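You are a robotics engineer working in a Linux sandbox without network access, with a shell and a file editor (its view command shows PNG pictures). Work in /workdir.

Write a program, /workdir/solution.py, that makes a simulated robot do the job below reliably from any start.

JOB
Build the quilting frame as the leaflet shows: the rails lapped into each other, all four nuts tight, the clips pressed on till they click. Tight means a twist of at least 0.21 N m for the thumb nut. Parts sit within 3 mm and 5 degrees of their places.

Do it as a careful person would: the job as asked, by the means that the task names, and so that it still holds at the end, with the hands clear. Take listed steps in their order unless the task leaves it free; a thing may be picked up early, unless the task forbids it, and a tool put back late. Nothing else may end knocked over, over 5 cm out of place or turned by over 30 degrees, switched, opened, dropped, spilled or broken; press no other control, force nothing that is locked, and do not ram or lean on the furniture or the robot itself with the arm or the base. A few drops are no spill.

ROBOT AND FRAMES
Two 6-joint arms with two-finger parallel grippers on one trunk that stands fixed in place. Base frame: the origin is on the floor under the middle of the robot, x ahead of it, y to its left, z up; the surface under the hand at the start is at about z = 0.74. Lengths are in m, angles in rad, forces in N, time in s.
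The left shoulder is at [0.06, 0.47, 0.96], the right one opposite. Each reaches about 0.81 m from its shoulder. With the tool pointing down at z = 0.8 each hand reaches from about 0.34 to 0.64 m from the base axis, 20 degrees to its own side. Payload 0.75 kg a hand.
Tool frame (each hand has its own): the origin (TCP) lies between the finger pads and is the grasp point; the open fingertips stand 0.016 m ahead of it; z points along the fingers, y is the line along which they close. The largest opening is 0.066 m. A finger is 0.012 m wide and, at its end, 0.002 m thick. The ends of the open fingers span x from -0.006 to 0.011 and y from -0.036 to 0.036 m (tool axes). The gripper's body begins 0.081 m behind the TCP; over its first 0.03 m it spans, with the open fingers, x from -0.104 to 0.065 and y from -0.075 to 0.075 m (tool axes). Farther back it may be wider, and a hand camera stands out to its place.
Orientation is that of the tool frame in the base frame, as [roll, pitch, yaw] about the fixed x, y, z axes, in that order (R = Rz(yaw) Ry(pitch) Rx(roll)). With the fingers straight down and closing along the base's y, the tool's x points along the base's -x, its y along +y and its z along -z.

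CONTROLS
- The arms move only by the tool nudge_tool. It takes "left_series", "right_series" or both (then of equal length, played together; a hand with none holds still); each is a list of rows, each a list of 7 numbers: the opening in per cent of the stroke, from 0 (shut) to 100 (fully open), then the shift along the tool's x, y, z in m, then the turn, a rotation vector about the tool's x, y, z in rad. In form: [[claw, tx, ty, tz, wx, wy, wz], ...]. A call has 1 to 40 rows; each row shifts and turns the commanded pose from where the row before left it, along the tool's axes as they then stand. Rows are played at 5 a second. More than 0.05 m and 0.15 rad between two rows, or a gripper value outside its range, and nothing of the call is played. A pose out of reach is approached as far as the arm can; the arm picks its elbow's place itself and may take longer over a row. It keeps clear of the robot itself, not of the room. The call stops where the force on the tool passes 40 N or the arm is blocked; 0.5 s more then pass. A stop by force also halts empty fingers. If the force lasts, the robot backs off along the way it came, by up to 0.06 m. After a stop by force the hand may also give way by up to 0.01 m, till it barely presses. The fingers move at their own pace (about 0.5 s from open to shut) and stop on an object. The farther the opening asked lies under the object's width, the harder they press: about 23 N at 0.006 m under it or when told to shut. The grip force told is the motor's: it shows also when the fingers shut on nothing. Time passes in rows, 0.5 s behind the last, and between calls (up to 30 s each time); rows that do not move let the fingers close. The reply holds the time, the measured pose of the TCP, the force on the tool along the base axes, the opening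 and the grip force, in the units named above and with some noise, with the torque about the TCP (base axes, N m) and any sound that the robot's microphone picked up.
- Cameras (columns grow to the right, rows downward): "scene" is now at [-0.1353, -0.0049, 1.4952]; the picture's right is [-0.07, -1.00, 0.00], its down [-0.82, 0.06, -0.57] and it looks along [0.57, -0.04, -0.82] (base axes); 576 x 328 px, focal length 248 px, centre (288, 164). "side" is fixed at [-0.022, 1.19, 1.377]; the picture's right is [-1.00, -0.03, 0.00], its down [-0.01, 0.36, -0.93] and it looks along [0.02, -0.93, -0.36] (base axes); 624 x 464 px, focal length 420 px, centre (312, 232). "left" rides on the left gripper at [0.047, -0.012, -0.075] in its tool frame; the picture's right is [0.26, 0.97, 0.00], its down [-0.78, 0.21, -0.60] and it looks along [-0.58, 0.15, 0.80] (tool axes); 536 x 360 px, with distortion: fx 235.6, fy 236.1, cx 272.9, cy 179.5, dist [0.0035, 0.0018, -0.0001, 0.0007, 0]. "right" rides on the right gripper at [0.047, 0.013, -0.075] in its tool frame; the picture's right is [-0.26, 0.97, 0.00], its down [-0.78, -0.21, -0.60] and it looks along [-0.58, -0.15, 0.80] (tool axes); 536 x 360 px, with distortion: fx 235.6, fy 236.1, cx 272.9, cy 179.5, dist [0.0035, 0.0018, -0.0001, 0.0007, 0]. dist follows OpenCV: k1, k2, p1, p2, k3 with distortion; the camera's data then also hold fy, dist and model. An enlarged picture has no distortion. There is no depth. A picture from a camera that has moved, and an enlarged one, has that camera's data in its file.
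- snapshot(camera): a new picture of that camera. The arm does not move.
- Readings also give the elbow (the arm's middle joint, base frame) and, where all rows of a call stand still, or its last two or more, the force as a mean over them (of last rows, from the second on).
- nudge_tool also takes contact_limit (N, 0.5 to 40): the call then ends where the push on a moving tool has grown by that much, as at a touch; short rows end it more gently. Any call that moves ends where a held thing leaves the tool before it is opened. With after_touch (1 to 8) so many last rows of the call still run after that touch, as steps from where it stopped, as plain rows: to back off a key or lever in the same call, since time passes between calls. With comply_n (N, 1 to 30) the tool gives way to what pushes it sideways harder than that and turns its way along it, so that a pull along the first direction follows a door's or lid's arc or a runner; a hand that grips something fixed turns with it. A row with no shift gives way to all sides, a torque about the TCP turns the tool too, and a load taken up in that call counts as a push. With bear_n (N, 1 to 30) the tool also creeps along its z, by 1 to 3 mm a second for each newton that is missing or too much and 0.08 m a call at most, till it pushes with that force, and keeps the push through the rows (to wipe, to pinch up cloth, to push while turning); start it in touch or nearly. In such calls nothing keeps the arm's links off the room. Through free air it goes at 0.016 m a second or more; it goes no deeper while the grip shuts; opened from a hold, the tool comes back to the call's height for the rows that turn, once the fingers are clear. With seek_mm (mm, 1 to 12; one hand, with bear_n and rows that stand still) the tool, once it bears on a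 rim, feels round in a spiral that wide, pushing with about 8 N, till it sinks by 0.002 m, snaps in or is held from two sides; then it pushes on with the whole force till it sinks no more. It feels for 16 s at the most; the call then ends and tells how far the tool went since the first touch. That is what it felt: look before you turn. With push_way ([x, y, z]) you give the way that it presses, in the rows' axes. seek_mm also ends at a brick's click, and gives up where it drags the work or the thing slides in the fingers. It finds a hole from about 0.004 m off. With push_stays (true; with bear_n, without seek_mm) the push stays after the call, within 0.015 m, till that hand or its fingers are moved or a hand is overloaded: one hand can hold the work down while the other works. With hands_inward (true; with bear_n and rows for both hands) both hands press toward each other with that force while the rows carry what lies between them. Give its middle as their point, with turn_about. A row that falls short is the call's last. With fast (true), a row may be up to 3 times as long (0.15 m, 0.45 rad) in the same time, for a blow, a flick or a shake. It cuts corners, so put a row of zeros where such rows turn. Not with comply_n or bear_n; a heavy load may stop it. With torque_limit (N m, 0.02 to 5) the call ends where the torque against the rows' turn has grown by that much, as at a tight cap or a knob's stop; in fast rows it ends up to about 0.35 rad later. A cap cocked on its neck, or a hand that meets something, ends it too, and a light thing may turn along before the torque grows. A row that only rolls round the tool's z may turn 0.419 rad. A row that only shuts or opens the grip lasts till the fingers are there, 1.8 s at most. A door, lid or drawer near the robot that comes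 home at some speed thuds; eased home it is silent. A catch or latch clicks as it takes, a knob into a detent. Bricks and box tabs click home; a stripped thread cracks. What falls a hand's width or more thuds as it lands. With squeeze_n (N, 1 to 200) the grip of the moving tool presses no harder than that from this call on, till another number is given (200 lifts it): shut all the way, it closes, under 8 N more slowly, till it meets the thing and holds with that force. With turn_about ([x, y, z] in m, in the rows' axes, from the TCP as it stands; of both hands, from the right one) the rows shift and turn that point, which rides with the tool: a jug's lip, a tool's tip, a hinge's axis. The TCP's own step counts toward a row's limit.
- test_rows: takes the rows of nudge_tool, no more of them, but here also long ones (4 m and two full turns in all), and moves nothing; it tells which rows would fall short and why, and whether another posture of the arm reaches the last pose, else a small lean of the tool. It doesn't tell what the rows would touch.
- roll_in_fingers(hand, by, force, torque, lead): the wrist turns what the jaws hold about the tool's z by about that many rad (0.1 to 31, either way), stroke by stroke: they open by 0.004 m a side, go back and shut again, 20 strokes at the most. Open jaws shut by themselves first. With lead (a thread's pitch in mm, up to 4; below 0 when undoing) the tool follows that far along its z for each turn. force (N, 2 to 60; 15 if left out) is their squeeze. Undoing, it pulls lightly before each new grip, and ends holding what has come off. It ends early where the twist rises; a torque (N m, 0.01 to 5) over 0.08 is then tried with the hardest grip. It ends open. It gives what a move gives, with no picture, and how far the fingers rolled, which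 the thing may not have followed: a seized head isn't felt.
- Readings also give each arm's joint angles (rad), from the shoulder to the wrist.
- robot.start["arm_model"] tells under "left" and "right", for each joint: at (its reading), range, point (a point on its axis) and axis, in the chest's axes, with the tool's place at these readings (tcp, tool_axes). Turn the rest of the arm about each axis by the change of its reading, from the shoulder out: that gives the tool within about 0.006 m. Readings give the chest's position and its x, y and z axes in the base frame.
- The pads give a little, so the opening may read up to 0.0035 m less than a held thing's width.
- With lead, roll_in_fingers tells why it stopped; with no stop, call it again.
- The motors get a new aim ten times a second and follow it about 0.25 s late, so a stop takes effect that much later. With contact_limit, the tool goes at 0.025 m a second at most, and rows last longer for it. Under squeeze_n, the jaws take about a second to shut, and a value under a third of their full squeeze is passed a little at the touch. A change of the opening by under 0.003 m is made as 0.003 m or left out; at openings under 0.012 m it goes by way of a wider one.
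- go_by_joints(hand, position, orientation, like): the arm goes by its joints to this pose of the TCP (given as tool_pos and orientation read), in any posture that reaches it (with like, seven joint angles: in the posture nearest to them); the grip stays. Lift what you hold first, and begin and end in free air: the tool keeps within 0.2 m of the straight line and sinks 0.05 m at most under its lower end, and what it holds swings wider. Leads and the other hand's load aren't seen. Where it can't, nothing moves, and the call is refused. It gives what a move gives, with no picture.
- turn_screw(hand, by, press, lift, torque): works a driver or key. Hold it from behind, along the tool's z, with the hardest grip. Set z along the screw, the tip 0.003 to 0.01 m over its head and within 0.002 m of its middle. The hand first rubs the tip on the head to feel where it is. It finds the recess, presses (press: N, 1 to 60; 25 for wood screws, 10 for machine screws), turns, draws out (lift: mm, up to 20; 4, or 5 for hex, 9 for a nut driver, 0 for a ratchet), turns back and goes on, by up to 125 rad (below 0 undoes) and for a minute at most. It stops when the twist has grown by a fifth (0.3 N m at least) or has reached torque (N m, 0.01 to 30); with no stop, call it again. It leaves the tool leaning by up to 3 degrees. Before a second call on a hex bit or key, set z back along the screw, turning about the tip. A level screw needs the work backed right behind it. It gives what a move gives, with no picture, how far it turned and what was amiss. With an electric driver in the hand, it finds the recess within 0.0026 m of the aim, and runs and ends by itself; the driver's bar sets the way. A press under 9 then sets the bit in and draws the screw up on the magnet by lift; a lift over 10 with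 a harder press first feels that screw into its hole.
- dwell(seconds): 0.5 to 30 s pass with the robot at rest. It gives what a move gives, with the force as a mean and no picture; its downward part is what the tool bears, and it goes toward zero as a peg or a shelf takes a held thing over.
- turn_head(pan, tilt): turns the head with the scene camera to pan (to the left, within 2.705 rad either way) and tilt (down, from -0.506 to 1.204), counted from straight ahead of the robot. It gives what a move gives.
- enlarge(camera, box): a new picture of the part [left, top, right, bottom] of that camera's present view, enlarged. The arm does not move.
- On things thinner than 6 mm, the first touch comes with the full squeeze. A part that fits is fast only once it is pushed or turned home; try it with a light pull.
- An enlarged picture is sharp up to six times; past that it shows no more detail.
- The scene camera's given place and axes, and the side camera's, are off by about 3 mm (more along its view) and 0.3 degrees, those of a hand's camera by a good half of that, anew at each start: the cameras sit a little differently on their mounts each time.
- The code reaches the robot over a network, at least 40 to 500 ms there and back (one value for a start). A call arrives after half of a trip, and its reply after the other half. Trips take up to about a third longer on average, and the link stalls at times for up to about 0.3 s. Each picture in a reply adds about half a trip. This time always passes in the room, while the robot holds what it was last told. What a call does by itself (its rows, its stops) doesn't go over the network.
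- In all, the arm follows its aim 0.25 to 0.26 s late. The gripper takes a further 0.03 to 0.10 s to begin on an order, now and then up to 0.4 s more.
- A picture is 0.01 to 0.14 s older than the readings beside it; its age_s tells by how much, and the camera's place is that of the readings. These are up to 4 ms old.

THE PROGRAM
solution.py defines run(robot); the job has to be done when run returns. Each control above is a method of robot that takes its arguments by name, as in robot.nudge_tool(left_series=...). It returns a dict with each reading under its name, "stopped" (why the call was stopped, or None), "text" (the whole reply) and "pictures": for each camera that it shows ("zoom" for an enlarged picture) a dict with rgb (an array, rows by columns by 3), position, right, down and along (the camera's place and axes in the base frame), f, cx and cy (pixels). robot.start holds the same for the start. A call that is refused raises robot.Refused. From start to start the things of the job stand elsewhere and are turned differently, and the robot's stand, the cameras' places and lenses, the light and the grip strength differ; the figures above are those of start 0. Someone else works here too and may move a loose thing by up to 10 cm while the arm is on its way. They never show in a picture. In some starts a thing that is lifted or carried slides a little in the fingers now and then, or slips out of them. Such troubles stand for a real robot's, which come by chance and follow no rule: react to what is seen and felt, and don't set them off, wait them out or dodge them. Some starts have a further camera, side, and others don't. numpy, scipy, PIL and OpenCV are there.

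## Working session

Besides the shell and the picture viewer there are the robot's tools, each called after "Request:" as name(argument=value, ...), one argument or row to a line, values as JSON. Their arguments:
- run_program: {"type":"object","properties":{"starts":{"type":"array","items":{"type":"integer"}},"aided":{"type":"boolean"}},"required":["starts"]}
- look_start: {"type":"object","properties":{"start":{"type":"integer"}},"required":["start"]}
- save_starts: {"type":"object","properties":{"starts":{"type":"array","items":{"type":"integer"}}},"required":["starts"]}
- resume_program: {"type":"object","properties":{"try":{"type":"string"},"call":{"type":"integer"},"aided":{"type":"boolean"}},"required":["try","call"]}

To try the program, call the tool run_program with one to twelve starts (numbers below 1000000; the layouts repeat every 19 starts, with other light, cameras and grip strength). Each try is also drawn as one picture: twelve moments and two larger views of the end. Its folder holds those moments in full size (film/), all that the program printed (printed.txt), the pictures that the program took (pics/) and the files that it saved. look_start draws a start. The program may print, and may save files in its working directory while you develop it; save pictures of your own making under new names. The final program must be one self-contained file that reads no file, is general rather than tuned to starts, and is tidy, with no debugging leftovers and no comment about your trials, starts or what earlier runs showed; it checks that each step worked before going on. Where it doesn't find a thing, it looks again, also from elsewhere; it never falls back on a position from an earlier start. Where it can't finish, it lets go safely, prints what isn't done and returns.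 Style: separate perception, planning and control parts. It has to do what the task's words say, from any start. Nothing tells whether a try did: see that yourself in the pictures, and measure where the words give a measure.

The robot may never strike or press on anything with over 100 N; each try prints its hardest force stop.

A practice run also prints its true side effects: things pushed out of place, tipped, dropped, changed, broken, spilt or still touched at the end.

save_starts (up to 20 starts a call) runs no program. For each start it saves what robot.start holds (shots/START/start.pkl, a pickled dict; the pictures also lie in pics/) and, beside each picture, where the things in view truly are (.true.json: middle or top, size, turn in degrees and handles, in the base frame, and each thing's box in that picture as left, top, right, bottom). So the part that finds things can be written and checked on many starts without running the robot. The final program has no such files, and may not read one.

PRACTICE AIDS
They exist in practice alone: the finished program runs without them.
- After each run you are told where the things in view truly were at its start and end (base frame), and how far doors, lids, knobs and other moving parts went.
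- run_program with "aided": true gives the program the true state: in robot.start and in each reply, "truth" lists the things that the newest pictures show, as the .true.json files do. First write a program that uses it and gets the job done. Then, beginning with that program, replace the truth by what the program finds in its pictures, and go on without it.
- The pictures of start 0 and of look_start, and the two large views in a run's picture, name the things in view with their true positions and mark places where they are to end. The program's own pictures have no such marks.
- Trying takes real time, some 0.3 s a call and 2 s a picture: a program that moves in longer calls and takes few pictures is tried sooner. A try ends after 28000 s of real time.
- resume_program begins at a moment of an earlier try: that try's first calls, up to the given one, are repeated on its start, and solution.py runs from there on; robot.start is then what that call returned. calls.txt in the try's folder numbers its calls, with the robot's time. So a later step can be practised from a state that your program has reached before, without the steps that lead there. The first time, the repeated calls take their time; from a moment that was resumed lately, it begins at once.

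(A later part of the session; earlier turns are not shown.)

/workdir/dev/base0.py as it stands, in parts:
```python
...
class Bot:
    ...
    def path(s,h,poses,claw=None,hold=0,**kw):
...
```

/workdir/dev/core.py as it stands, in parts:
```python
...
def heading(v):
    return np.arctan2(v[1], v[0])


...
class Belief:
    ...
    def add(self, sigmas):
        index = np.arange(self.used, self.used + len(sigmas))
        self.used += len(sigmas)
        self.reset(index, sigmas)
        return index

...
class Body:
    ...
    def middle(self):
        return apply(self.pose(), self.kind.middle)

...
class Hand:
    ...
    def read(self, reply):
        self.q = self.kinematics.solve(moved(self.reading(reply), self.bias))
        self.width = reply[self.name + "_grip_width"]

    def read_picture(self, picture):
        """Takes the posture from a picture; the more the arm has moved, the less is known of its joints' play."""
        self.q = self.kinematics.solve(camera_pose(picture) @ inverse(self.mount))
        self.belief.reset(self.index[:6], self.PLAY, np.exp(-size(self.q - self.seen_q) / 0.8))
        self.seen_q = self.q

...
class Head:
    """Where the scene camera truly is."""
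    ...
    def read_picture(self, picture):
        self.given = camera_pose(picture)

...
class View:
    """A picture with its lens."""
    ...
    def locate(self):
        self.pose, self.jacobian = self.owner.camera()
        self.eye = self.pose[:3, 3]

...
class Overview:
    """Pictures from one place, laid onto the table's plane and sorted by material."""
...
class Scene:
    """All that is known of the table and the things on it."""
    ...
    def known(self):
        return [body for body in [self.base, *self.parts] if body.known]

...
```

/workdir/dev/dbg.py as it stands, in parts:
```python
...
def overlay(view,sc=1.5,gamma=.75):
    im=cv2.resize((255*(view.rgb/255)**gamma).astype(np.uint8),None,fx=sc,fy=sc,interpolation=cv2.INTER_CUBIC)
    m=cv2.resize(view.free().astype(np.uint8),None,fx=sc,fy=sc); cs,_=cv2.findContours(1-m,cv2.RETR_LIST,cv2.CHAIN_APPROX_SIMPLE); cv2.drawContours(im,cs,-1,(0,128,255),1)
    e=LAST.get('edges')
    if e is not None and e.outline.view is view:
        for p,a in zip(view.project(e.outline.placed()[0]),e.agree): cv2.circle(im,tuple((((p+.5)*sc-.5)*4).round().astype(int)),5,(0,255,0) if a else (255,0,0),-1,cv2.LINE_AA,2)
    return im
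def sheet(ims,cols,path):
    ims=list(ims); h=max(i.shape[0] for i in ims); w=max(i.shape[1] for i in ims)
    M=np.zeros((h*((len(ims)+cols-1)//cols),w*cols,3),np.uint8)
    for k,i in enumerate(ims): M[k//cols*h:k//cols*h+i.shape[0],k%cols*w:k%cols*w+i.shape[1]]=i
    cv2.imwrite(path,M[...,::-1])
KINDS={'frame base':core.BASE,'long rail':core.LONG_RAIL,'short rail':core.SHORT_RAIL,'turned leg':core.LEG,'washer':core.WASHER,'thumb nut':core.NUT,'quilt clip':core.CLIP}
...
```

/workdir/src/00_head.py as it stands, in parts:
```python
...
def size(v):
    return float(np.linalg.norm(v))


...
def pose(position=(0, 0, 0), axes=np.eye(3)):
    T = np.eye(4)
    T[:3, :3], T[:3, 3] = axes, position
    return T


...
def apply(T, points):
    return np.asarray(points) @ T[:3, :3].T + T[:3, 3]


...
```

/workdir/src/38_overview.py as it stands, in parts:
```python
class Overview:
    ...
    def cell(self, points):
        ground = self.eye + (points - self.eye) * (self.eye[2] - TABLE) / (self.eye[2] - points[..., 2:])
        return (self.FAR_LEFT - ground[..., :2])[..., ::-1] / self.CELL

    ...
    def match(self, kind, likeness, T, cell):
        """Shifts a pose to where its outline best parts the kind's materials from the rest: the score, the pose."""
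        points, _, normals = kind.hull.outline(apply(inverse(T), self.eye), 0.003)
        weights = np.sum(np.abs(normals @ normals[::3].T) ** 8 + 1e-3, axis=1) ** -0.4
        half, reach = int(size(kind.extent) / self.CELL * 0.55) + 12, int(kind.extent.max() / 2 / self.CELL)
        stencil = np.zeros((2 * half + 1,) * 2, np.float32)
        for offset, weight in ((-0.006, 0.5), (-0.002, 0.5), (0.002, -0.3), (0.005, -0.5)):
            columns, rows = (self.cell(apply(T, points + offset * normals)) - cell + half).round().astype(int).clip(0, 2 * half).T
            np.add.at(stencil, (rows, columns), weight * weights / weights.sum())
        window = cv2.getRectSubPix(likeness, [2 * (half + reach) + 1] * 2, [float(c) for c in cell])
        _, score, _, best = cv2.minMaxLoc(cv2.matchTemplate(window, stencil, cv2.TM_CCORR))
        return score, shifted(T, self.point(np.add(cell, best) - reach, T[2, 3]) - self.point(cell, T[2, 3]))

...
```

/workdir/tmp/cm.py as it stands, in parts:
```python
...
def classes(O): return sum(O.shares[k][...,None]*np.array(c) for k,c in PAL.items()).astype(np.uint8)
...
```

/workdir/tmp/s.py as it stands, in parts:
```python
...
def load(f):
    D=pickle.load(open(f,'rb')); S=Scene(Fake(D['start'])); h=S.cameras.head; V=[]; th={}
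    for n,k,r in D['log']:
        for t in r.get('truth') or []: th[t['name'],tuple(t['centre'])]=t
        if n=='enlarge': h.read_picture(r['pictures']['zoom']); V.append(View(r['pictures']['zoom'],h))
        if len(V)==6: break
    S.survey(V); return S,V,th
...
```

```bash
cd /workdir && cat build.py solution.py dev/dbg.py dev/lab.py tmp/s.py tmp/cm.py tools/*.py; cat dev/base0.py
```

```text
import glob,sys
src=''.join(open(f).read() for f in sorted(glob.glob('/workdir/src/*.py')))
open('/workdir/dev/core.py','w').write(src)
if 'final' in sys.argv: open('/workdir/solution.py','w').write(src.rstrip()+'\n')
import sys; sys.path.insert(0,'/workdir/dev')
from lab import *
@harness
def run(robot):
    C=Cameras(robot,Belief())
    for n,sg in(('left',1),('right',-1)):
        a=Arm(robot,C.hands[n]); q=a.hand.posture(pose((.25,sg*.68,1.05),ori(sg*45,0))); a.follow([a.aim+(q-a.aim)*i/25 for i in range(1,26)])
    C.aim_head((.45,-.03,.74)); C.overview()
    robot.enlarge(camera='scene',box=[330,120,440,230])
"""development hooks: overlays of every fit"""
import os
os.environ.setdefault('OPENBLAS_NUM_THREADS','1')
import core, cv2, numpy as np
np.set_printoptions(precision=2,suppress=True,linewidth=200)
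LAST={}
_settle=core.Edges.settle
def settle(self,*a):
    r=_settle(self,*a); LAST['edges']=self; return r
core.Edges.settle=settle
def overlay(view,sc=1.5,gamma=.75):
    im=cv2.resize((255*(view.rgb/255)**gamma).astype(np.uint8),None,fx=sc,fy=sc,interpolation=cv2.INTER_CUBIC)
    m=cv2.resize(view.free().astype(np.uint8),None,fx=sc,fy=sc); cs,_=cv2.findContours(1-m,cv2.RETR_LIST,cv2.CHAIN_APPROX_SIMPLE); cv2.drawContours(im,cs,-1,(0,128,255),1)
    e=LAST.get('edges')
    if e is not None and e.outline.view is view:
        for p,a in zip(view.project(e.outline.placed()[0]),e.agree): cv2.circle(im,tuple((((p+.5)*sc-.5)*4).round().astype(int)),5,(0,255,0) if a else (255,0,0),-1,cv2.LINE_AA,2)
    return im
def sheet(ims,cols,path):
    ims=list(ims); h=max(i.shape[0] for i in ims); w=max(i.shape[1] for i in ims)
    M=np.zeros((h*((len(ims)+cols-1)//cols),w*cols,3),np.uint8)
    for k,i in enumerate(ims): M[k//cols*h:k//cols*h+i.shape[0],k%cols*w:k%cols*w+i.shape[1]]=i
    cv2.imwrite(path,M[...,::-1])
KINDS={'frame base':core.BASE,'long rail':core.LONG_RAIL,'short rail':core.SHORT_RAIL,'turned leg':core.LEG,'washer':core.WASHER,'thumb nut':core.NUT,'quilt clip':core.CLIP}
def true_pose(t): return core.pose([*t['centre'][:2],t['centre'][2]-(.057 if 'base' in t['name'] else KINDS[t['name']].height/2)],core.rotation(core.Z*t['yaw']*core.DEG))

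import pickle, traceback, time
class Spy:
    """logs every call and reply"""
    def __init__(s,robot): s._r=robot; s.start=robot.start; s.Refused=robot.Refused; s.log=[]; s.truth=robot.start.get('truth')
    def __getattr__(s,name):
        f=getattr(s._r,name)
        def g(**kw):
            r=f(**kw); s.log.append((name,kw,r)); s.truth=r.get('truth') or s.truth; return r
        return g
NOTES=[]
def harness(main):
    def run(robot):
        spy=Spy(robot)
        try: main(spy)
        except Exception: print(traceback.format_exc(limit=-3))
        pickle.dump(dict(start=spy.start,log=spy.log,notes=NOTES),open('log.pkl','wb'))
    return run
def extra(r): return [l for l in r['text'].split('\n') if not l.startswith(('time_s','left_','right_','chest','head pan','left joints','right joints'))]
"""aided experiments"""
from dbg import *
from core import *
from base0 import ori
np.set_printoptions(precision=1,suppress=True,linewidth=200)
class Lab:
    def __init__(s,robot,start):
        s.r=robot; s.B=Belief(); s.H={n:Hand(s.B,n,robot.start) for n in('left','right')}; s.A={n:Arm(robot,s.H[n]) for n in s.H}
        s.head=Head(s.B); s.ims=[]; s.bodies=[]; s.lens={n:robot.start['pictures'][n] for n in('left','right','scene')}
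        for n,sg in(('left',1),('right',-1)):
            s.A[n].restart(); s.travel(n,pose((.3,sg*.6,1.05),ori(sg*30,0)))
        robot.turn_head(pan=-.15,tilt=.85); th={}
        r=robot.snapshot(camera='scene'); s.lens['scene']=r['pictures']['scene']
        for t in r['truth']+s.peek([.45,-.4,.75],.5)['truth']: th[t['name'],tuple(t['centre'])]=t
        for t in th.values():
            b=Body(s.B,KINDS[t['name']]); T=true_pose(t); T[2,3]=t['foot_top_z'][0]; b.put(T,doubt([1,1,.2],[0.05,0.05,.7])); s.bodies.append(b)
        s.base=s.of(BASE)[0]; s.ims=[]
    def of(s,k): return sorted([b for b in s.bodies if b.kind is k and b.parent is None],key=lambda b:-b.middle()[1])
    def studs(s,n='right'): return sorted([np.array([x,y,114])*MM for x,y in STUDS],key=lambda p:size(apply(s.base.pose(),p)-s.H[n].kinematics.shoulder))
    def travel(s,n,T):
        a=s.A[n]; q=a.hand.posture(T); assert a.kinematics.slack(q)>0,q
        k=int(np.abs((q-a.aim)*[1,1,.7,.4,.4,.4]).max()/.05)+2
        if not a.follow([a.aim+(q-a.aim)*i/k for i in range(1,k+1)]): print('travel stopped',a.reply['stopped'])
    def box(s,name,P,span):
        o=s.H.get(name,s.head)
        if o is s.head: o.read_picture(s.lens['scene'])
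        v=View(s.lens[name],o); half=v.shape/2*np.clip(span*v.focal[0]/v.depth(np.array(P))/v.shape[1],1/6,1); c=np.clip(v.project(np.array(P)),half,v.shape-half)
        return [*map(float,c-half),*map(float,c+half)]
    def peek(s,P,span=.1):
        r=s.r.enlarge(camera='scene',box=s.box('scene',P,span)); s.ims.append(r['pictures']['zoom']['rgb']); return r
    def look(s,n,P=None,span=None,only=None,keep=True):
        h=s.H[n]; pic=s.r.snapshot(camera=n)['pictures'][n] if P is None else s.r.enlarge(camera=n,box=s.box(n,P,span))['pictures']['zoom']
        h.read_picture(pic); v=View(pic,h); T0=h.pose(); only=only or s.bodies
        NOTES.append(dict(call=len(s.r.log)-1,hand=n,width=h.width,bodies=[(b.kind.name,b.pose(),b.parent is h) for b in s.bodies]))
        r=fit_view(s.B,v,only,[b for b in s.bodies if b not in only],fingers=True); d=difference(h.pose(),T0); NOTES[-1]['camera']=v.pose; NOTES[-1]['after']=[b.pose() for b in s.bodies]
        if keep: s.ims.append(overlay(v,1)); print('  look',len(s.ims)-1,d[:3]*1000,' '.join('%s%d'%(b.kind.name[:2],min(9,x*10)) for b,x in r.items()))
        return r
    def az(s,n,p): return heading(p-s.H[n].kinematics.shoulder)/DEG
    def say(s,n,tag,T=None):
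        a=s.A[n]; r=a.reply; p=a.hand.pose()[:3,3]
        print(tag,'#%d t=%.0f'%(len(s.r.log),r['time_s']),(p-(0 if T is None else T[:3,3]))*1000,'F',r[n+'_force'],r[n+'_torque'],'w',r[n+'_grip_width'],r[n+'_gripper_force'],extra(r) or '')
    def true(s,b):
        l=[t for t in s.r.truth if KINDS[t['name']] is b.kind]
        if l: t=min(l,key=lambda t:size(t['centre']-b.middle())); print('    true',t['name'],t['centre'],t['yaw'],t['tilt'],t['foot_top_z'],'belief',b.middle()*1000)
    def pick(s,n,b,R,height,ahead,opening=.045,lift=.12,**kw):
        a=s.A[n]; h=a.hand; G=lambda:pose(apply(b.pose(),Z*height)-ahead*R[:,2],R)
        a.opening=.066; s.travel(n,shifted(G(),Z*(.93-G()[2,3]))); s.look(n,keep=False); a.line(shifted(G(),Z*.075)); s.look(n,keep=False)
        a.opening=opening; a.line(shifted(G(),Z*.035)); s.look(n,keep=False); a.settle(shifted(G(),Z*.033),Z*ahead,.001)
        a.line(shifted(G(),Z*.002),.008); a.settle(G(),Z*ahead,.001,3); s.say(n,'at',G()); a.grip(0,**kw); s.say(n,'shut',G())
        b.put(b.pose(),doubt([1,1.5,.7],2),h); a.line(shifted(G(),Z*.03),.006); a.line(shifted(G(),Z*lift)); s.look(n)
        print('    in hand',difference(b.local(),inverse(pose(Z*height-ahead*R[:,2],R))@pose(axes=rotation(Z*heading(b.pose()[:3,0]))))*[1e3,1e3,1e3,57,57,57])
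    def over(s,n,b,stud,gap,R=None):
        "tool pose that holds b upright with its underside gap over the stud top"
        h=s.H[n]; T=pose(axes=h.pose()[:3,:3] if R is None else R); T=turned(T,swing((T@b.local())[:3,2],Z))
        return shifted(T,apply(s.base.pose(),stud)+Z*gap-(T@b.local())[:3,3])
    def hover(s,n,b,stud,R):
        a=s.A[n]; s.travel(n,s.over(n,b,stud,.045,R)); s.look(n)
        back=unit(R[:,0]*[1,1,0])
        a.line(shifted(s.over(n,b,stud,.012,R),back*.03)); s.look(n,keep=False); s.look(n,apply(s.base.pose(),stud)+back*.02,.09)
        a.line(s.over(n,b,stud,.005,R),.008); s.look(n); T=s.over(n,b,stud,.002,R); c=len(s.r.log)
        m=a.settle(T,b.local()[:3,3],.0005); print('  settled %.2f in'%(m*1e3),len(s.r.log)-c); return shifted(T,-Z*.002)
    def save(s,name='v.png',cols=4): sheet(s.ims,cols,name); s.ims=[]
import sys,pickle,glob,time; sys.path[:0]=['tools','dev']
from dbg import *
from core import *
class Fake:
    def __init__(s,st): s.start=st
def load(f):
    D=pickle.load(open(f,'rb')); S=Scene(Fake(D['start'])); h=S.cameras.head; V=[]; th={}
    for n,k,r in D['log']:
        for t in r.get('truth') or []: th[t['name'],tuple(t['centre'])]=t
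        if n=='enlarge': h.read_picture(r['pictures']['zoom']); V.append(View(r['pictures']['zoom'],h))
        if len(V)==6: break
    S.survey(V); return S,V,th
def draw(S,V):
    O=Overview(V); im=(255*(O.rgb/255)**.8).astype(np.uint8).copy()
    for b in S.known()+S.trays+[S.easel]:
        cs,_=cv2.findContours(O.cover(b).astype(np.uint8),cv2.RETR_LIST,cv2.CHAIN_APPROX_SIMPLE); cv2.drawContours(im,cs,-1,(255,0,255) if b.pose()[2,2]<.8 else (0,255,0) if b in S.known() else (0,128,255),1)
    return im[10:350,60:690]
if __name__=='__main__':
  ims=[]
  for f in sorted(glob.glob(f'runs/{sys.argv[1]}*/log.pkl')):
    t0=time.time(); S,V,th=load(f); E={}
    for t in th.values():
        l=[b for b in S.known() if b.kind is KINDS[t['name']]]
        E.setdefault(t['name'].split()[-1],[]).append(min([size(b.middle()-apply(true_pose(t),b.kind.middle)) for b in l]+[.099])*1e3)
    print(f,'%.1fs'%(time.time()-t0),len(S.known()),S.table.ravel(),{k:int(max(v)) for k,v in E.items()}); ims.append(draw(S,V))
  sheet(ims,3,'tmp/a.png')
import sys,pickle,glob,time; sys.path[:0]=['tools','dev']
from dbg import *
from core import *
PAL=dict(table=(120,120,120),felt=(0,90,0),tray=(200,200,120),plate=(120,50,0),wood=(255,130,40),brass=(255,255,0),teal=(0,255,255),black=(0,0,255),white=(255,255,255))
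def classes(O): return sum(O.shares[k][...,None]*np.array(c) for k,c in PAL.items()).astype(np.uint8)
if __name__=='__main__':
  ims=[]
  for f in [f for a in sys.argv[1:] for f in sorted(glob.glob(f'runs/{a}/log.pkl'))]:
    D=pickle.load(open(f,'rb')); h=Head(Belief()); V=[]
    for n,k,r in D['log']:
        if n=='enlarge' and len(V)<6: h.read_picture(r['pictures']['zoom']); V.append(View(r['pictures']['zoom'],h))
    ims.append(classes(Overview(V))[10:350,60:690])
  sheet(ims,3,'tmp/a.png')
import pickle, json, glob, numpy as np
def things(s):
    th={}
    for f in glob.glob(f'/workdir/shots/{s%19}/pics/*.true.json'):
        for t in json.load(open(f))['things']:
            th[(t['name'],tuple(t['centre']))]=t
    names={}
    for (n,c),t in th.items(): names.setdefault(n,[]).append(t)
    return names
import sys
from PIL import Image, ImageDraw
# usage: mont.py out cols scale files...
out=sys.argv[1]; cols=int(sys.argv[2]); sc=float(sys.argv[3]); fs=sys.argv[4:]
ims=[Image.open(f).convert('RGB') for f in fs]
ims=[i.resize((int(i.width*sc),int(i.height*sc)),Image.LANCZOS) for i in ims]
w=max(i.width for i in ims); h=max(i.height for i in ims)
rows=(len(ims)+cols-1)//cols
M=Image.new('RGB',(w*cols,h*rows))
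d=ImageDraw.Draw(M)
for k,i in enumerate(ims):
    M.paste(i,((k%cols)*w,(k//cols)*h))
    p=fs[k].split('/')
    d.text(((k%cols)*w+2,(k//cols)*h+2),(p[-3]+'/' if len(p)>2 else '')+p[-1],fill=(255,255,0))
M.save(out)
import numpy as np, pickle, time
from scipy.spatial.transform import Rotation as Rot
np.set_printoptions(precision=4,suppress=True,linewidth=200)
J6=[0,1,3,4,5,6]
def rv2m(v): return Rot.from_rotvec(v).as_matrix()
def m2rv(R): return Rot.from_matrix(R).as_rotvec()
def Rz(a): return rv2m([0,0,a])
def Ry(a): return rv2m([0,a,0])
def Rx(a): return rv2m([a,0,0])
D=np.diag([-1.,1,-1])
def ori(az,tilt,roll=0):
    "fingers lean by tilt toward azimuth az (deg); roll 0: camera under/behind"
    return Rz(np.radians(az))@Ry(-np.radians(tilt))@D@Rz(np.radians(roll))
class Kin:
    def __init__(s,start,h):
        m=start['arm_model'][h]; c=np.array([0,0,.96])
        s.at=np.array(m['at'])[J6]; s.rng=np.array(m['range'])[J6]
        s.pt=np.array(m['point'])[J6]+c; a=np.array(m['axis'])[J6]; s.ax=a/np.linalg.norm(a,axis=1)[:,None]
        s.p=np.array(m['tcp'])+c; s.R=Rot.from_matrix(np.array(m['tool_axes']).T).as_matrix()
    def fk(s,q,jac=False):
        R=np.eye(3);t=np.zeros(3);A=[];P=[]
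        for i in range(6):
            A.append(R@s.ax[i]);P.append(R@s.pt[i]+t)
            r=rv2m(s.ax[i]*(q[i]-s.at[i])); t=t+R@(s.pt[i]-r@s.pt[i]); R=R@r
        p=R@s.p+t
        if jac:
            A=np.array(A);P=np.array(P)
            return p,R@s.R,np.vstack([np.cross(A,p-P).T,A.T])
        return p,R@s.R
    def ik(s,p,R,q):
        q=np.array(q,float)
        for _ in range(50):
            p1,R1,J=s.fk(q,True); e=np.r_[p-p1,m2rv(R@R1.T)]
            if np.abs(e).max()<1e-6: break
            dq=np.linalg.solve(J.T@J+1e-6*np.eye(6),J.T@e); q+=dq*min(1,.3/np.abs(dq).max())
        return q
class Bot:
    def __init__(s,robot,cmd=None):
        s.r=robot; s.last=robot.start; st=robot.start
        s.cmd=cmd or {h:s.pose(h) for h in('left','right')}
        if 'arm_model' not in st: st=pickle.load(open('/workdir/shots/0/start.pkl','rb'))
        s.kin={h:Kin(st,h) for h in s.cmd}; s.claw={h:100 for h in s.cmd}; s.log=[]; s.verbose=True
    def pose(s,h): return np.array(s.last[h+'_tool_pos']),Rot.from_euler('xyz',s.last[h+'_orientation']).as_matrix()
    def q(s,h): return np.array(s.last[h+'_joint angles'])[J6]
    def path(s,h,poses,claw=None,hold=0,**kw):
        if claw is not None: s.claw[h]=claw
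        p0,R0=s.cmd[h]; rows=[]
        for p,R in poses:
            rows.append([s.claw[h],*(R0.T@(p-p0)),*m2rv(R0.T@R)]);p0,R0=p,R
        rows+=[[s.claw[h],0,0,0,0,0,0]]*hold
        for k in range(0,len(rows),40):
            r=s.r.nudge_tool(**{h+'_series':[[float(x) for x in row] for row in rows[k:k+40]]},**kw)
            if r['stopped']: break
        s.last=r; s.cmd[h]=(p0,R0)
        s.report(h)
        if r['stopped']: s.cmd[h]=s.pose(h)
        return r
    def report(s,h):
        r=s.last; p,R=s.pose(h); p0,R0=s.cmd[h]
        s.log.append(dict(h=h,cmd=s.cmd[h],**{k:v for k,v in r.items() if k!='pictures'}))
        extra=[l for l in r['text'].split('\n') if not l.startswith(('time_s','left_','right_','chest','head pan','left joints','right joints'))]
        if s.verbose: print(h[0],'t=%.1f'%r['time_s'],p,'err',np.round((p-p0)*1000,1),np.round(np.degrees(m2rv(R@R0.T)),1),'F',r[h+'_force'],r[h+'_torque'],'w',r[h+'_grip_width'],r[h+'_gripper_force'],r['stopped'] or '',extra or '')
    def go(s,h,p,R=None,step=.04,**kw):
        p0,R0=s.cmd[h]; p=np.array(p,float); R=R0 if R is None else R
        rv=m2rv(R0.T@R)
        n=int(max(1,np.ceil(np.linalg.norm(p-p0)/step),np.ceil(np.linalg.norm(rv)/.14)))
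        return s.path(h,[(p0+(p-p0)*k/n,R0@rv2m(rv*k/n)) for k in range(1,n+1)],**kw)
    def rel(s,h,d,**kw): return s.go(h,s.cmd[h][0]+np.array(d),**kw)
    def snap(s,cam):
        r=s.r.snapshot(camera=cam); pic=r['pictures'][cam]; s.log.append(dict(pic=pic,cam=cam,truth=r.get('truth'))); s.truth=r.get('truth'); return pic
    def zoom(s,cam,box):
        r=s.r.enlarge(camera=cam,box=[float(x) for x in box]); pic=r['pictures']['zoom']; s.log.append(dict(pic=pic,cam=cam,zoom=box,truth=r.get('truth'))); s.truth=r.get('truth'); return pic
    def zoomat(s,cam,pic,P,z=6):
        u,v=proj(pic,P); h,w=pic['rgb'].shape[:2]
        return s.zoom(cam,[u-w/2/z,v-h/2/z,u+w/2/z,v+h/2/z])
    def save(s): pickle.dump(dict(log=s.log,cmd=s.cmd,start={k:v for k,v in s.r.start.items() if k!='pictures'}),open('log.pkl','wb'))
def proj(pic,P):
    d=np.array(P)-pic['position']; z=d@pic['along']
    return np.array([pic['cx']+pic['f']*(d@pic['right'])/z,pic['cy']+pic.get('fy',pic['f'])*(d@pic['down'])/z]).T
def settle(b,h,p,R=None,tol=.0006,n=6,**kw):
    v=b.verbose; b.verbose=False
    for k in range(n):
        pm,Rm=b.pose(h); e=np.array(p)-pm
        if np.linalg.norm(e[:2])<tol and abs(e[2])<.0015 and k: break
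        b.go(h,b.cmd[h][0]+e,None if R is None or k>1 else R@Rm.T@b.cmd[h][1],**kw)
    b.verbose=v; print('settled',k,np.round((b.pose(h)[0]-p)*1000,1))
def near(b,name,p):
    l=[t for t in b.truth if t['name']==name]
    if not l: return None
    t=min(l,key=lambda t:np.linalg.norm(np.array(t['centre'])-p)); print('   ',name,t['centre'],t['yaw'],t['tilt'],t['foot_top_z']); return t
```

View /workdir/start0/pics/000_scene.png

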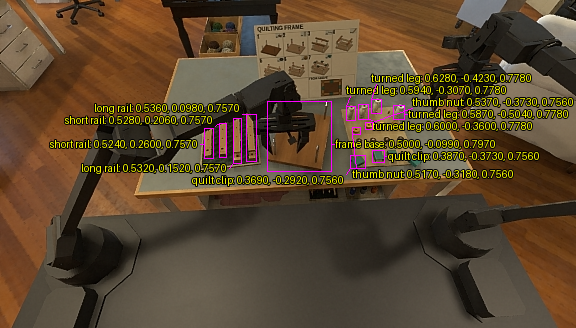

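View /workdir/start0/pics/000_side.png

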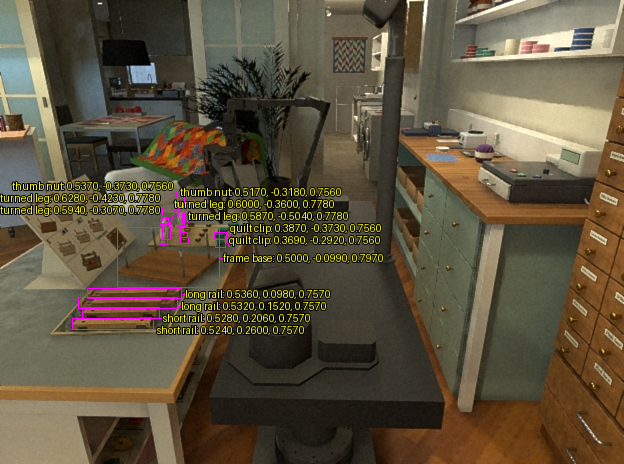

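```bash
cd /workdir && rm -f tmp/a.png && python3 build.py && python3 tmp/s.py 016
```

```text
runs/016_start1/log.pkl 9.5s 20 [ 0.22 -0.6   0.93  0.59] {'base': 3, 'rail': 99, 'leg': 4, 'washer': 6, 'nut': 2, 'clip': 2}
runs/016_start14/log.pkl 9.1s 20 [ 0.35 -0.69  0.93  0.49] {'base': 5, 'rail': 81, 'leg': 5, 'washer': 6, 'nut': 5, 'clip': 5}
runs/016_start15/log.pkl 9.3s 21 [ 0.35 -0.7   0.93  0.49] {'base': 3, 'rail': 99, 'leg': 16, 'washer': 9, 'nut': 4, 'clip': 3}
runs/016_start16/log.pkl 9.5s 20 [ 0.3  -0.55  0.93  0.64] {'base': 5, 'rail': 91, 'leg': 16, 'washer': 9, 'nut': 6, 'clip': 6}
runs/016_start3/log.pkl 9.1s 21 [ 0.3  -0.65  0.92  0.53] {'base': 2, 'rail': 3, 'leg': 13, 'washer': 7, 'nut': 2, 'clip': 2}
runs/016_start4/log.pkl 9.0s 20 [ 0.35 -0.6   0.93  0.59] {'base': 2, 'rail': 55, 'leg': 4, 'washer': 8, 'nut': 4, 'clip': 4}
runs/016_start8/log.pkl 9.0s 20 [ 0.25 -0.56  0.93  0.63] {'base': 5, 'rail': 67, 'leg': 5, 'washer': 10, 'nut': 5, 'clip': 5}
```

View /workdir/tmp/a.png

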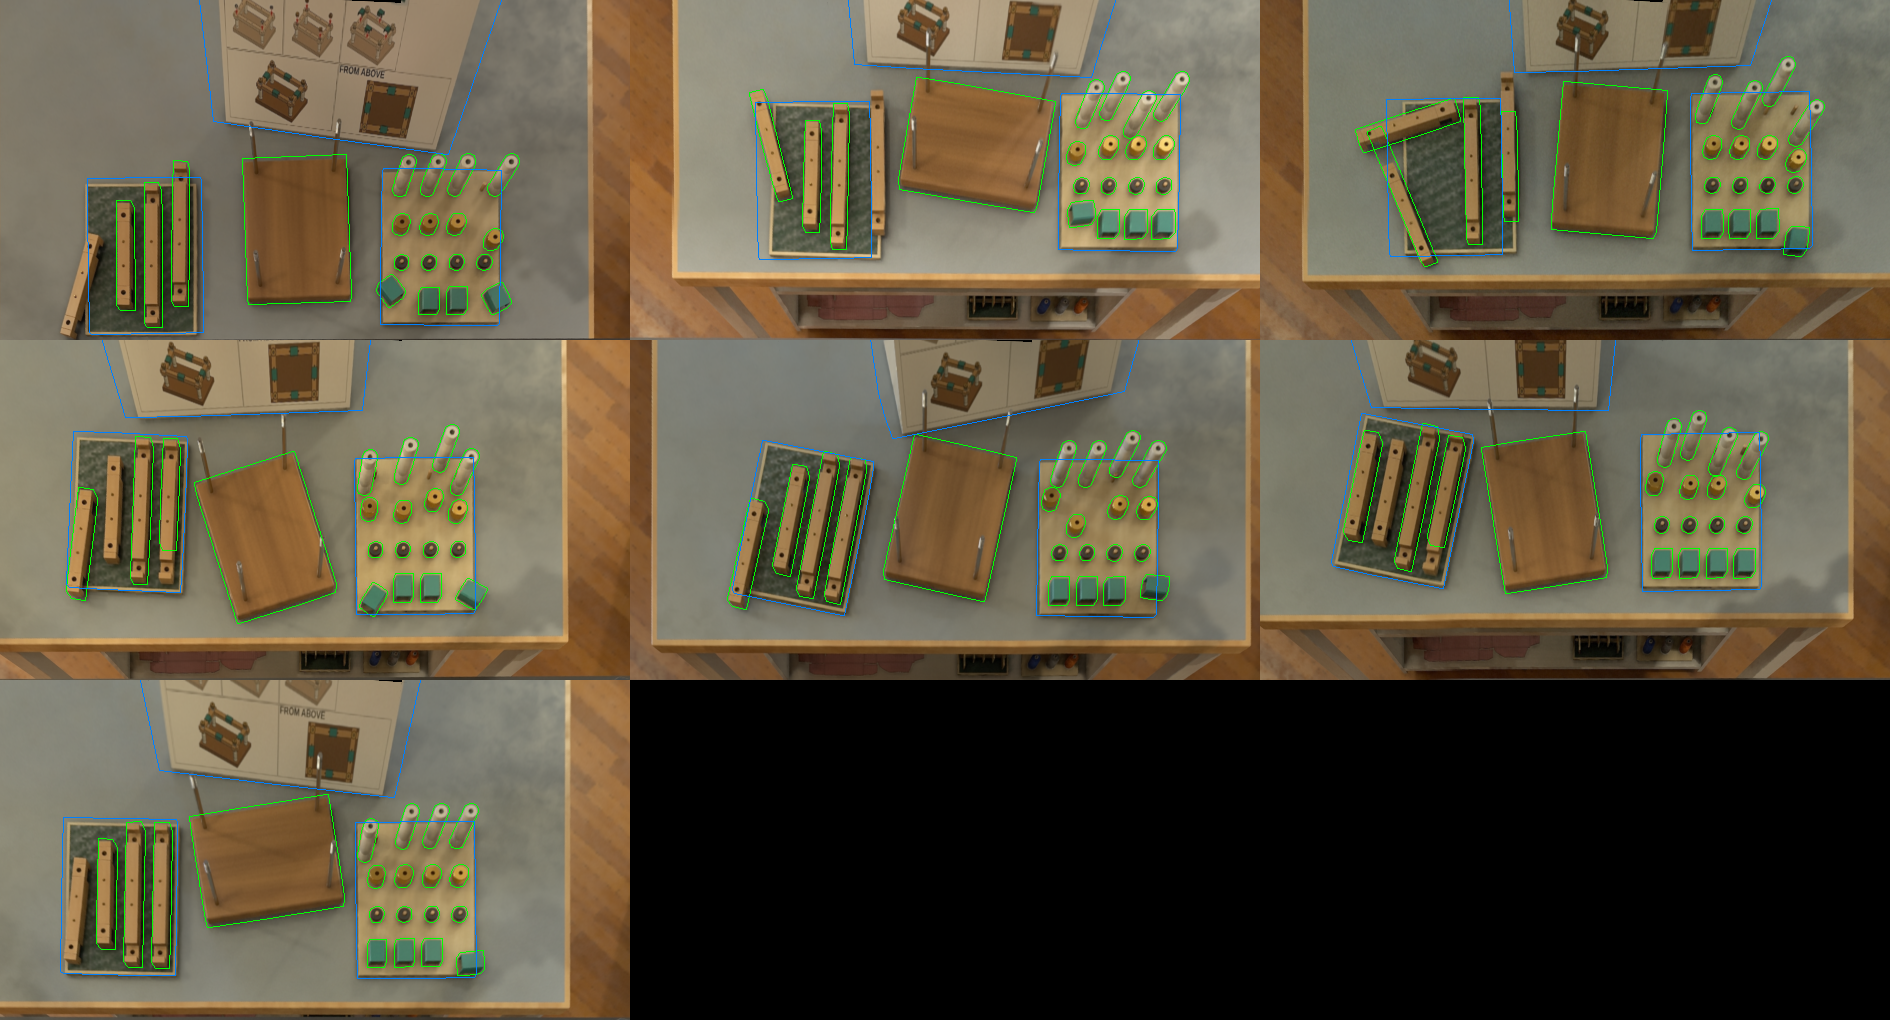

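```bash
cd /workdir && cat > tmp/r.py <<'E'
import sys; sys.path[:0]=['tmp']
from s import *
import core
ims=[]
_c=Scene.confirm; _f=Scene.fit
def fit(self,view,bodies=None):
    r=_f(self,view,bodies)
    if bodies and 'rail' in bodies[0].kind.name:
        print('     share',list(r.values()),bodies[0].middle()); 
        if list(r.values())[0]<.6: ims.append(overlay(view,1.2))
    return r
def confirm(self,body,poses,views):
    if 'rail' in body.kind.name: print('  ',body.kind.name,'%.2f'%poses[0][0],poses[0][1][:3,3],heading(poses[0][1][:3,0])*57)
    return _c(self,body,poses,views)
Scene.confirm=confirm; Scene.fit=fit
for s in (1,14,4,8): print(s); load(f'runs/016_start{s}/log.pkl')
sheet(ims[:9],3,'tmp/a.png')
E
rm -f tmp/a.png; python3 tmp/r.py
```

```text
1
   long rail 0.83 [0.42 0.21 0.75] 178.1080351188407
     share [0.9861111111111112] [0.42 0.21 0.76]
   long rail 0.75 [0.38 0.27 0.75] 0.9627461357775172
     share [1.0] [0.38 0.27 0.76]
   short rail 0.77 [0.38 0.32 0.75] 1.2976143569175231
     share [0.9866666666666667] [0.38 0.32 0.76]
   short rail 0.74 [0.38 0.33 0.74] 1.2976143569175231
   short rail 0.73 [0.38 0.32 0.75] 1.2976143569175231
   short rail 0.72 [0.38 0.32 0.75] 1.2976143569175231
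   short rail 0.72 [0.38 0.32 0.75] 1.2976143569175231
   short rail 0.72 [0.38 0.32 0.75] 1.2976143569175231
   short rail 0.72 [0.38 0.32 0.75] 1.2976143569175231
   short rail 0.23 [ 0.43 -0.31  0.75] 76.55924705813386
14
   long rail 0.83 [0.53 0.16 0.75] 178.1080351188407
     share [1.0] [0.53 0.16 0.76]
   long rail 0.83 [0.53 0.16 0.75] 178.1080351188407
   long rail 0.83 [0.53 0.16 0.75] 178.1080351188407
   long rail 0.83 [0.53 0.16 0.75] 178.1080351188407
   long rail 0.81 [0.53 0.16 0.75] 178.1080351188407
   long rail 0.80 [0.53 0.16 0.75] 178.1080351188407
   long rail 0.80 [0.53 0.16 0.75] 178.1080351188407
   long rail 0.80 [0.53 0.16 0.75] 178.1080351188407
   short rail 0.91 [0.59 0.29 0.75] 14.273757926092754
     share [1.0] [0.59 0.29 0.76]
   short rail 0.86 [0.53 0.21 0.75] 177.7731668977007
     share [0.9722222222222222] [0.53 0.21 0.76]
4
   long rail 0.72 [0.57 0.26 0.75] 166.55508148951046
     share [0.9775280898876404] [0.57 0.26 0.76]
   long rail 0.69 [0.57 0.26 0.75] 166.55508148951046
   long rail 0.69 [0.57 0.26 0.75] 166.55508148951046
   long rail 0.69 [0.57 0.26 0.75] 166.55508148951046
   long rail 0.68 [0.57 0.26 0.75] 166.55508148951046
   long rail 0.68 [0.57 0.26 0.75] 166.55508148951046
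   long rail 0.68 [0.57 0.26 0.75] 168.48057376106553
   long rail 0.67 [0.56 0.26 0.75] 168.48057376106553
   short rail 0.78 [0.59 0.37 0.75] 167.39225204236052
     share [1.0] [0.59 0.37 0.76]
   short rail 0.78 [0.59 0.37 0.75] 167.39225204236052
   short rail 0.77 [0.59 0.37 0.75] 167.39225204236052
   short rail 0.76 [0.59 0.2  0.75] 167.39225204236052
     share [0.6197183098591549] [0.58 0.2  0.76]
8
   long rail 0.81 [0.46 0.25 0.75] 178.1080351188407
     share [0.9836065573770492] [0.46 0.25 0.76]
   long rail 0.80 [0.45 0.31 0.75] 178.1080351188407
     share [0.967741935483871] [0.46 0.31 0.76]
   short rail 0.80 [0.46 0.36 0.75] 177.7731668977007
     share [1.0] [0.46 0.36 0.76]
   short rail 0.78 [0.46 0.36 0.75] 177.7731668977007
   short rail 0.78 [0.46 0.36 0.75] 177.7731668977007
   short rail 0.78 [0.46 0.36 0.75] 177.7731668977007
   short rail 0.78 [0.46 0.36 0.75] 177.7731668977007
   short rail 0.78 [0.46 0.36 0.75] 177.7731668977007
   short rail 0.78 [0.46 0.36 0.75] 177.7731668977007
   short rail 0.77 [0.46 0.36 0.75] 177.7731668977007Traceback (most recent call last):
  File "/workdir/tmp/r.py", line 17, in <module>
    sheet(ims[:9],3,'tmp/a.png')
    ~~~~~^^^^^^^^^^^^^^^^^^^^^^^
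  File "/workdir/dev/dbg.py", line 19, in sheet
    ims=list(ims); h=max(i.shape[0] for i in ims); w=max(i.shape[1] for i in ims)
                     ~~~^^^^^^^^^^^^^^^^^^^^^^^^^
ValueError: max() iterable argument is empty
```

```bash
cd /workdir && python3 - <<'E'
import re
p='src/38_overview.py'; s=open(p).read()
s=s.replace("""        _, score, _, best = cv2.minMaxLoc(cv2.matchTemplate(window, stencil, cv2.TM_CCORR))
""","""        covering = np.zeros((2 * reach + 1,) * 2, np.uint8)
        cv2.fillConvexPoly(covering, cv2.convexHull((np.add(cell, reach) - self.cell(apply(T, points))).astype(np.int32)), 1)
        _, score, _, best = cv2.minMaxLoc(cv2.matchTemplate(window, stencil, cv2.TM_CCORR), covering)
""").replace('''"""Shifts a pose to where its outline best parts the kind's materials from the rest: the score, the pose."""''','''"""Shifts a pose round a cell till its outline best parts the kind's materials from the rest; gives a score too."""''')
open(p,'w').write(s)
E
python3 build.py; rm -f tmp/a.png; python3 tmp/s.py 016
cat > tmp/r.py <<'E'
import sys; sys.path[:0]=['tmp']
from s import *
ims=[]
for s in (15,16,3):
    S,V,th=load(f'runs/016_start{s}/log.pkl')
    for t in th.values():
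        if t['name'] in('turned leg','washer'):
            b=min([b for b in S.known() if b.kind is KINDS[t['name']]],key=lambda b:size(b.middle()-t['centre'])); print(s,t['name'],t['centre'],t['foot_top_z'],t['tilt'],(b.middle()-t['centre'])*1e3,b.pose()[:3,2])
    v=V[3]; v.locate(); S.fit(v); ims.append(overlay(v,2.2))
sheet(ims,2,'tmp/b.png')
E
python3 tmp/r.py
```

```text
runs/016_start1/log.pkl 9.3s 17 [ 0.22 -0.6   0.93  0.59] {'base': 3, 'rail': 3, 'leg': 99, 'washer': 6, 'nut': 2, 'clip': 2}
runs/016_start14/log.pkl 9.3s 21 [ 0.35 -0.69  0.93  0.49] {'base': 4, 'rail': 12, 'leg': 5, 'washer': 6, 'nut': 5, 'clip': 4}
runs/016_start15/log.pkl 9.3s 20 [ 0.35 -0.7   0.93  0.49] {'base': 2, 'rail': 11, 'leg': 75, 'washer': 9, 'nut': 4, 'clip': 3}
runs/016_start16/log.pkl 9.2s 20 [ 0.3  -0.55  0.93  0.64] {'base': 5, 'rail': 4, 'leg': 50, 'washer': 9, 'nut': 6, 'clip': 6}
runs/016_start3/log.pkl 9.2s 20 [ 0.3  -0.65  0.92  0.53] {'base': 3, 'rail': 3, 'leg': 61, 'washer': 7, 'nut': 2, 'clip': 2}
runs/016_start4/log.pkl 8.6s 20 [ 0.35 -0.6   0.93  0.59] {'base': 1, 'rail': 2, 'leg': 49, 'washer': 8, 'nut': 3, 'clip': 3}
runs/016_start8/log.pkl 9.6s 17 [ 0.25 -0.56  0.93  0.63] {'base': 4, 'rail': 4, 'leg': 99, 'washer': 10, 'nut': 4, 'clip': 4}
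15 turned leg [0.656, -0.303, 0.778] [0.748, 0.808] 0 [ 2.27  2.94 -0.07] [0. 0. 1.]
15 washer [0.512, -0.319, 0.757] [0.755, 0.76] 0 [ 7.19  0.17 -4.71] [-0.  0.  1.]
15 turned leg [0.646, -0.375, 0.778] [0.748, 0.808] 0 [12.27 74.94 -0.07] [0. 0. 1.]
15 washer [0.512, -0.373, 0.757] [0.755, 0.76] 0 [ 7.57 -0.32 -4.9 ] [-0. -0.  1.]
15 turned leg [0.688, -0.436, 0.778] [0.748, 0.808] 0 [13.8  -2.45 -8.91] [-0.02  0.01  1.  ]
15 washer [0.513, -0.427, 0.757] [0.755, 0.76] 0 [ 5.57  0.14 -3.54] [-0.  0.  1.]
15 turned leg [0.611, -0.488, 0.778] [0.748, 0.808] 0 [2.96 2.97 0.03] [-0.  0.  1.]
15 washer [0.513, -0.481, 0.757] [0.755, 0.76] 0 [ 5.98 -0.22 -3.66] [-0.  0.  1.]
16 turned leg [0.591, -0.149, 0.778] [0.748, 0.808] 0 [ 4.89  3.55 -0.01] [-0.  0.  1.]
16 washer [0.462, -0.169, 0.757] [0.755, 0.76] 0 [ 8.49  2.05 -3.3 ] [-0.  0.  1.]
16 turned leg [0.612, -0.223, 0.778] [0.748, 0.808] 0 [ 5.89  3.92 -0.07] [-0. -0.  1.]
16 washer [0.462, -0.223, 0.757] [0.755, 0.76] 0 [ 8.49  1.94 -3.03] [-0.  0.  1.]
16 turned leg [0.636, -0.299, 0.778] [0.748, 0.808] 0 [-39.57 -30.84   0.02] [-0. -0.  1.]
16 washer [0.462, -0.277, 0.757] [0.755, 0.76] 0 [ 8.74  1.78 -3.27] [-0.  0.  1.]
16 turned leg [0.591, -0.334, 0.778] [0.748, 0.808] 0 [5.43 4.16 0.02] [-0. -0.  1.]
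16 washer [0.462, -0.331, 0.757] [0.755, 0.76] 0 [ 8.67  1.72 -2.91] [-0.  0.  1.]
3 turned leg [0.612, -0.269, 0.778] [0.748, 0.808] 0 [  7.96 -60.    -8.  ] [-0. -0.  1.]
3 washer [0.462, -0.269, 0.757] [0.755, 0.76] 0 [ 2.52 -4.18 -3.89] [-0.  0.  1.]
3 turned leg [0.612, -0.323, 0.778] [0.748, 0.808] 0 [ 7.96 -6.   -8.  ] [-0. -0.  1.]
3 washer [0.462, -0.323, 0.757] [0.755, 0.76] 0 [ 2.24 -4.36 -3.63] [-0.  0.  1.]
3 turned leg [0.631, -0.384, 0.778] [0.748, 0.808] 0 [ 8.25 -6.9  -7.99] [-0.02  0.01  1.  ]
3 washer [0.462, -0.377, 0.757] [0.755, 0.76] 0 [ 2.53 -4.85 -3.97] [-0.  0.  1.]
3 turned leg [0.612, -0.431, 0.778] [0.748, 0.808] 0 [ 7.88 -7.55 -8.02] [0. 0. 1.]
3 washer [0.462, -0.431, 0.757] [0.755, 0.76] 0 [ 2.82 -5.39 -4.38] [-0.  0.  1.]
```

```bash
cd /workdir && cat > tmp/r.py <<'E'
import sys; sys.path[:0]=['tmp']
from cm import *
ims=[]
for s in (1,8,15,16):
    D=pickle.load(open(f'runs/016_start{s}/log.pkl','rb')); h=Head(Belief()); V=[]
    for n,k,r in D['log']:
        if n=='enlarge' and len(V)<6: h.read_picture(r['pictures']['zoom']); V.append(View(r['pictures']['zoom'],h))
    O=Overview(V); r,c=np.argwhere(O.shares['teal']>.9)[-2000:].mean(0).astype(int); sl=np.s_[max(0,r-180):r+20,c-80:c+110]
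    ims+=[cv2.resize(a[sl].astype(np.uint8),None,fx=2.4,fy=2.4) for a in(O.rgb,classes(O))]
sheet(ims,4,'tmp/a.png')
E
rm tmp/a.png; python3 tmp/r.py
```

```text
(no output)
```

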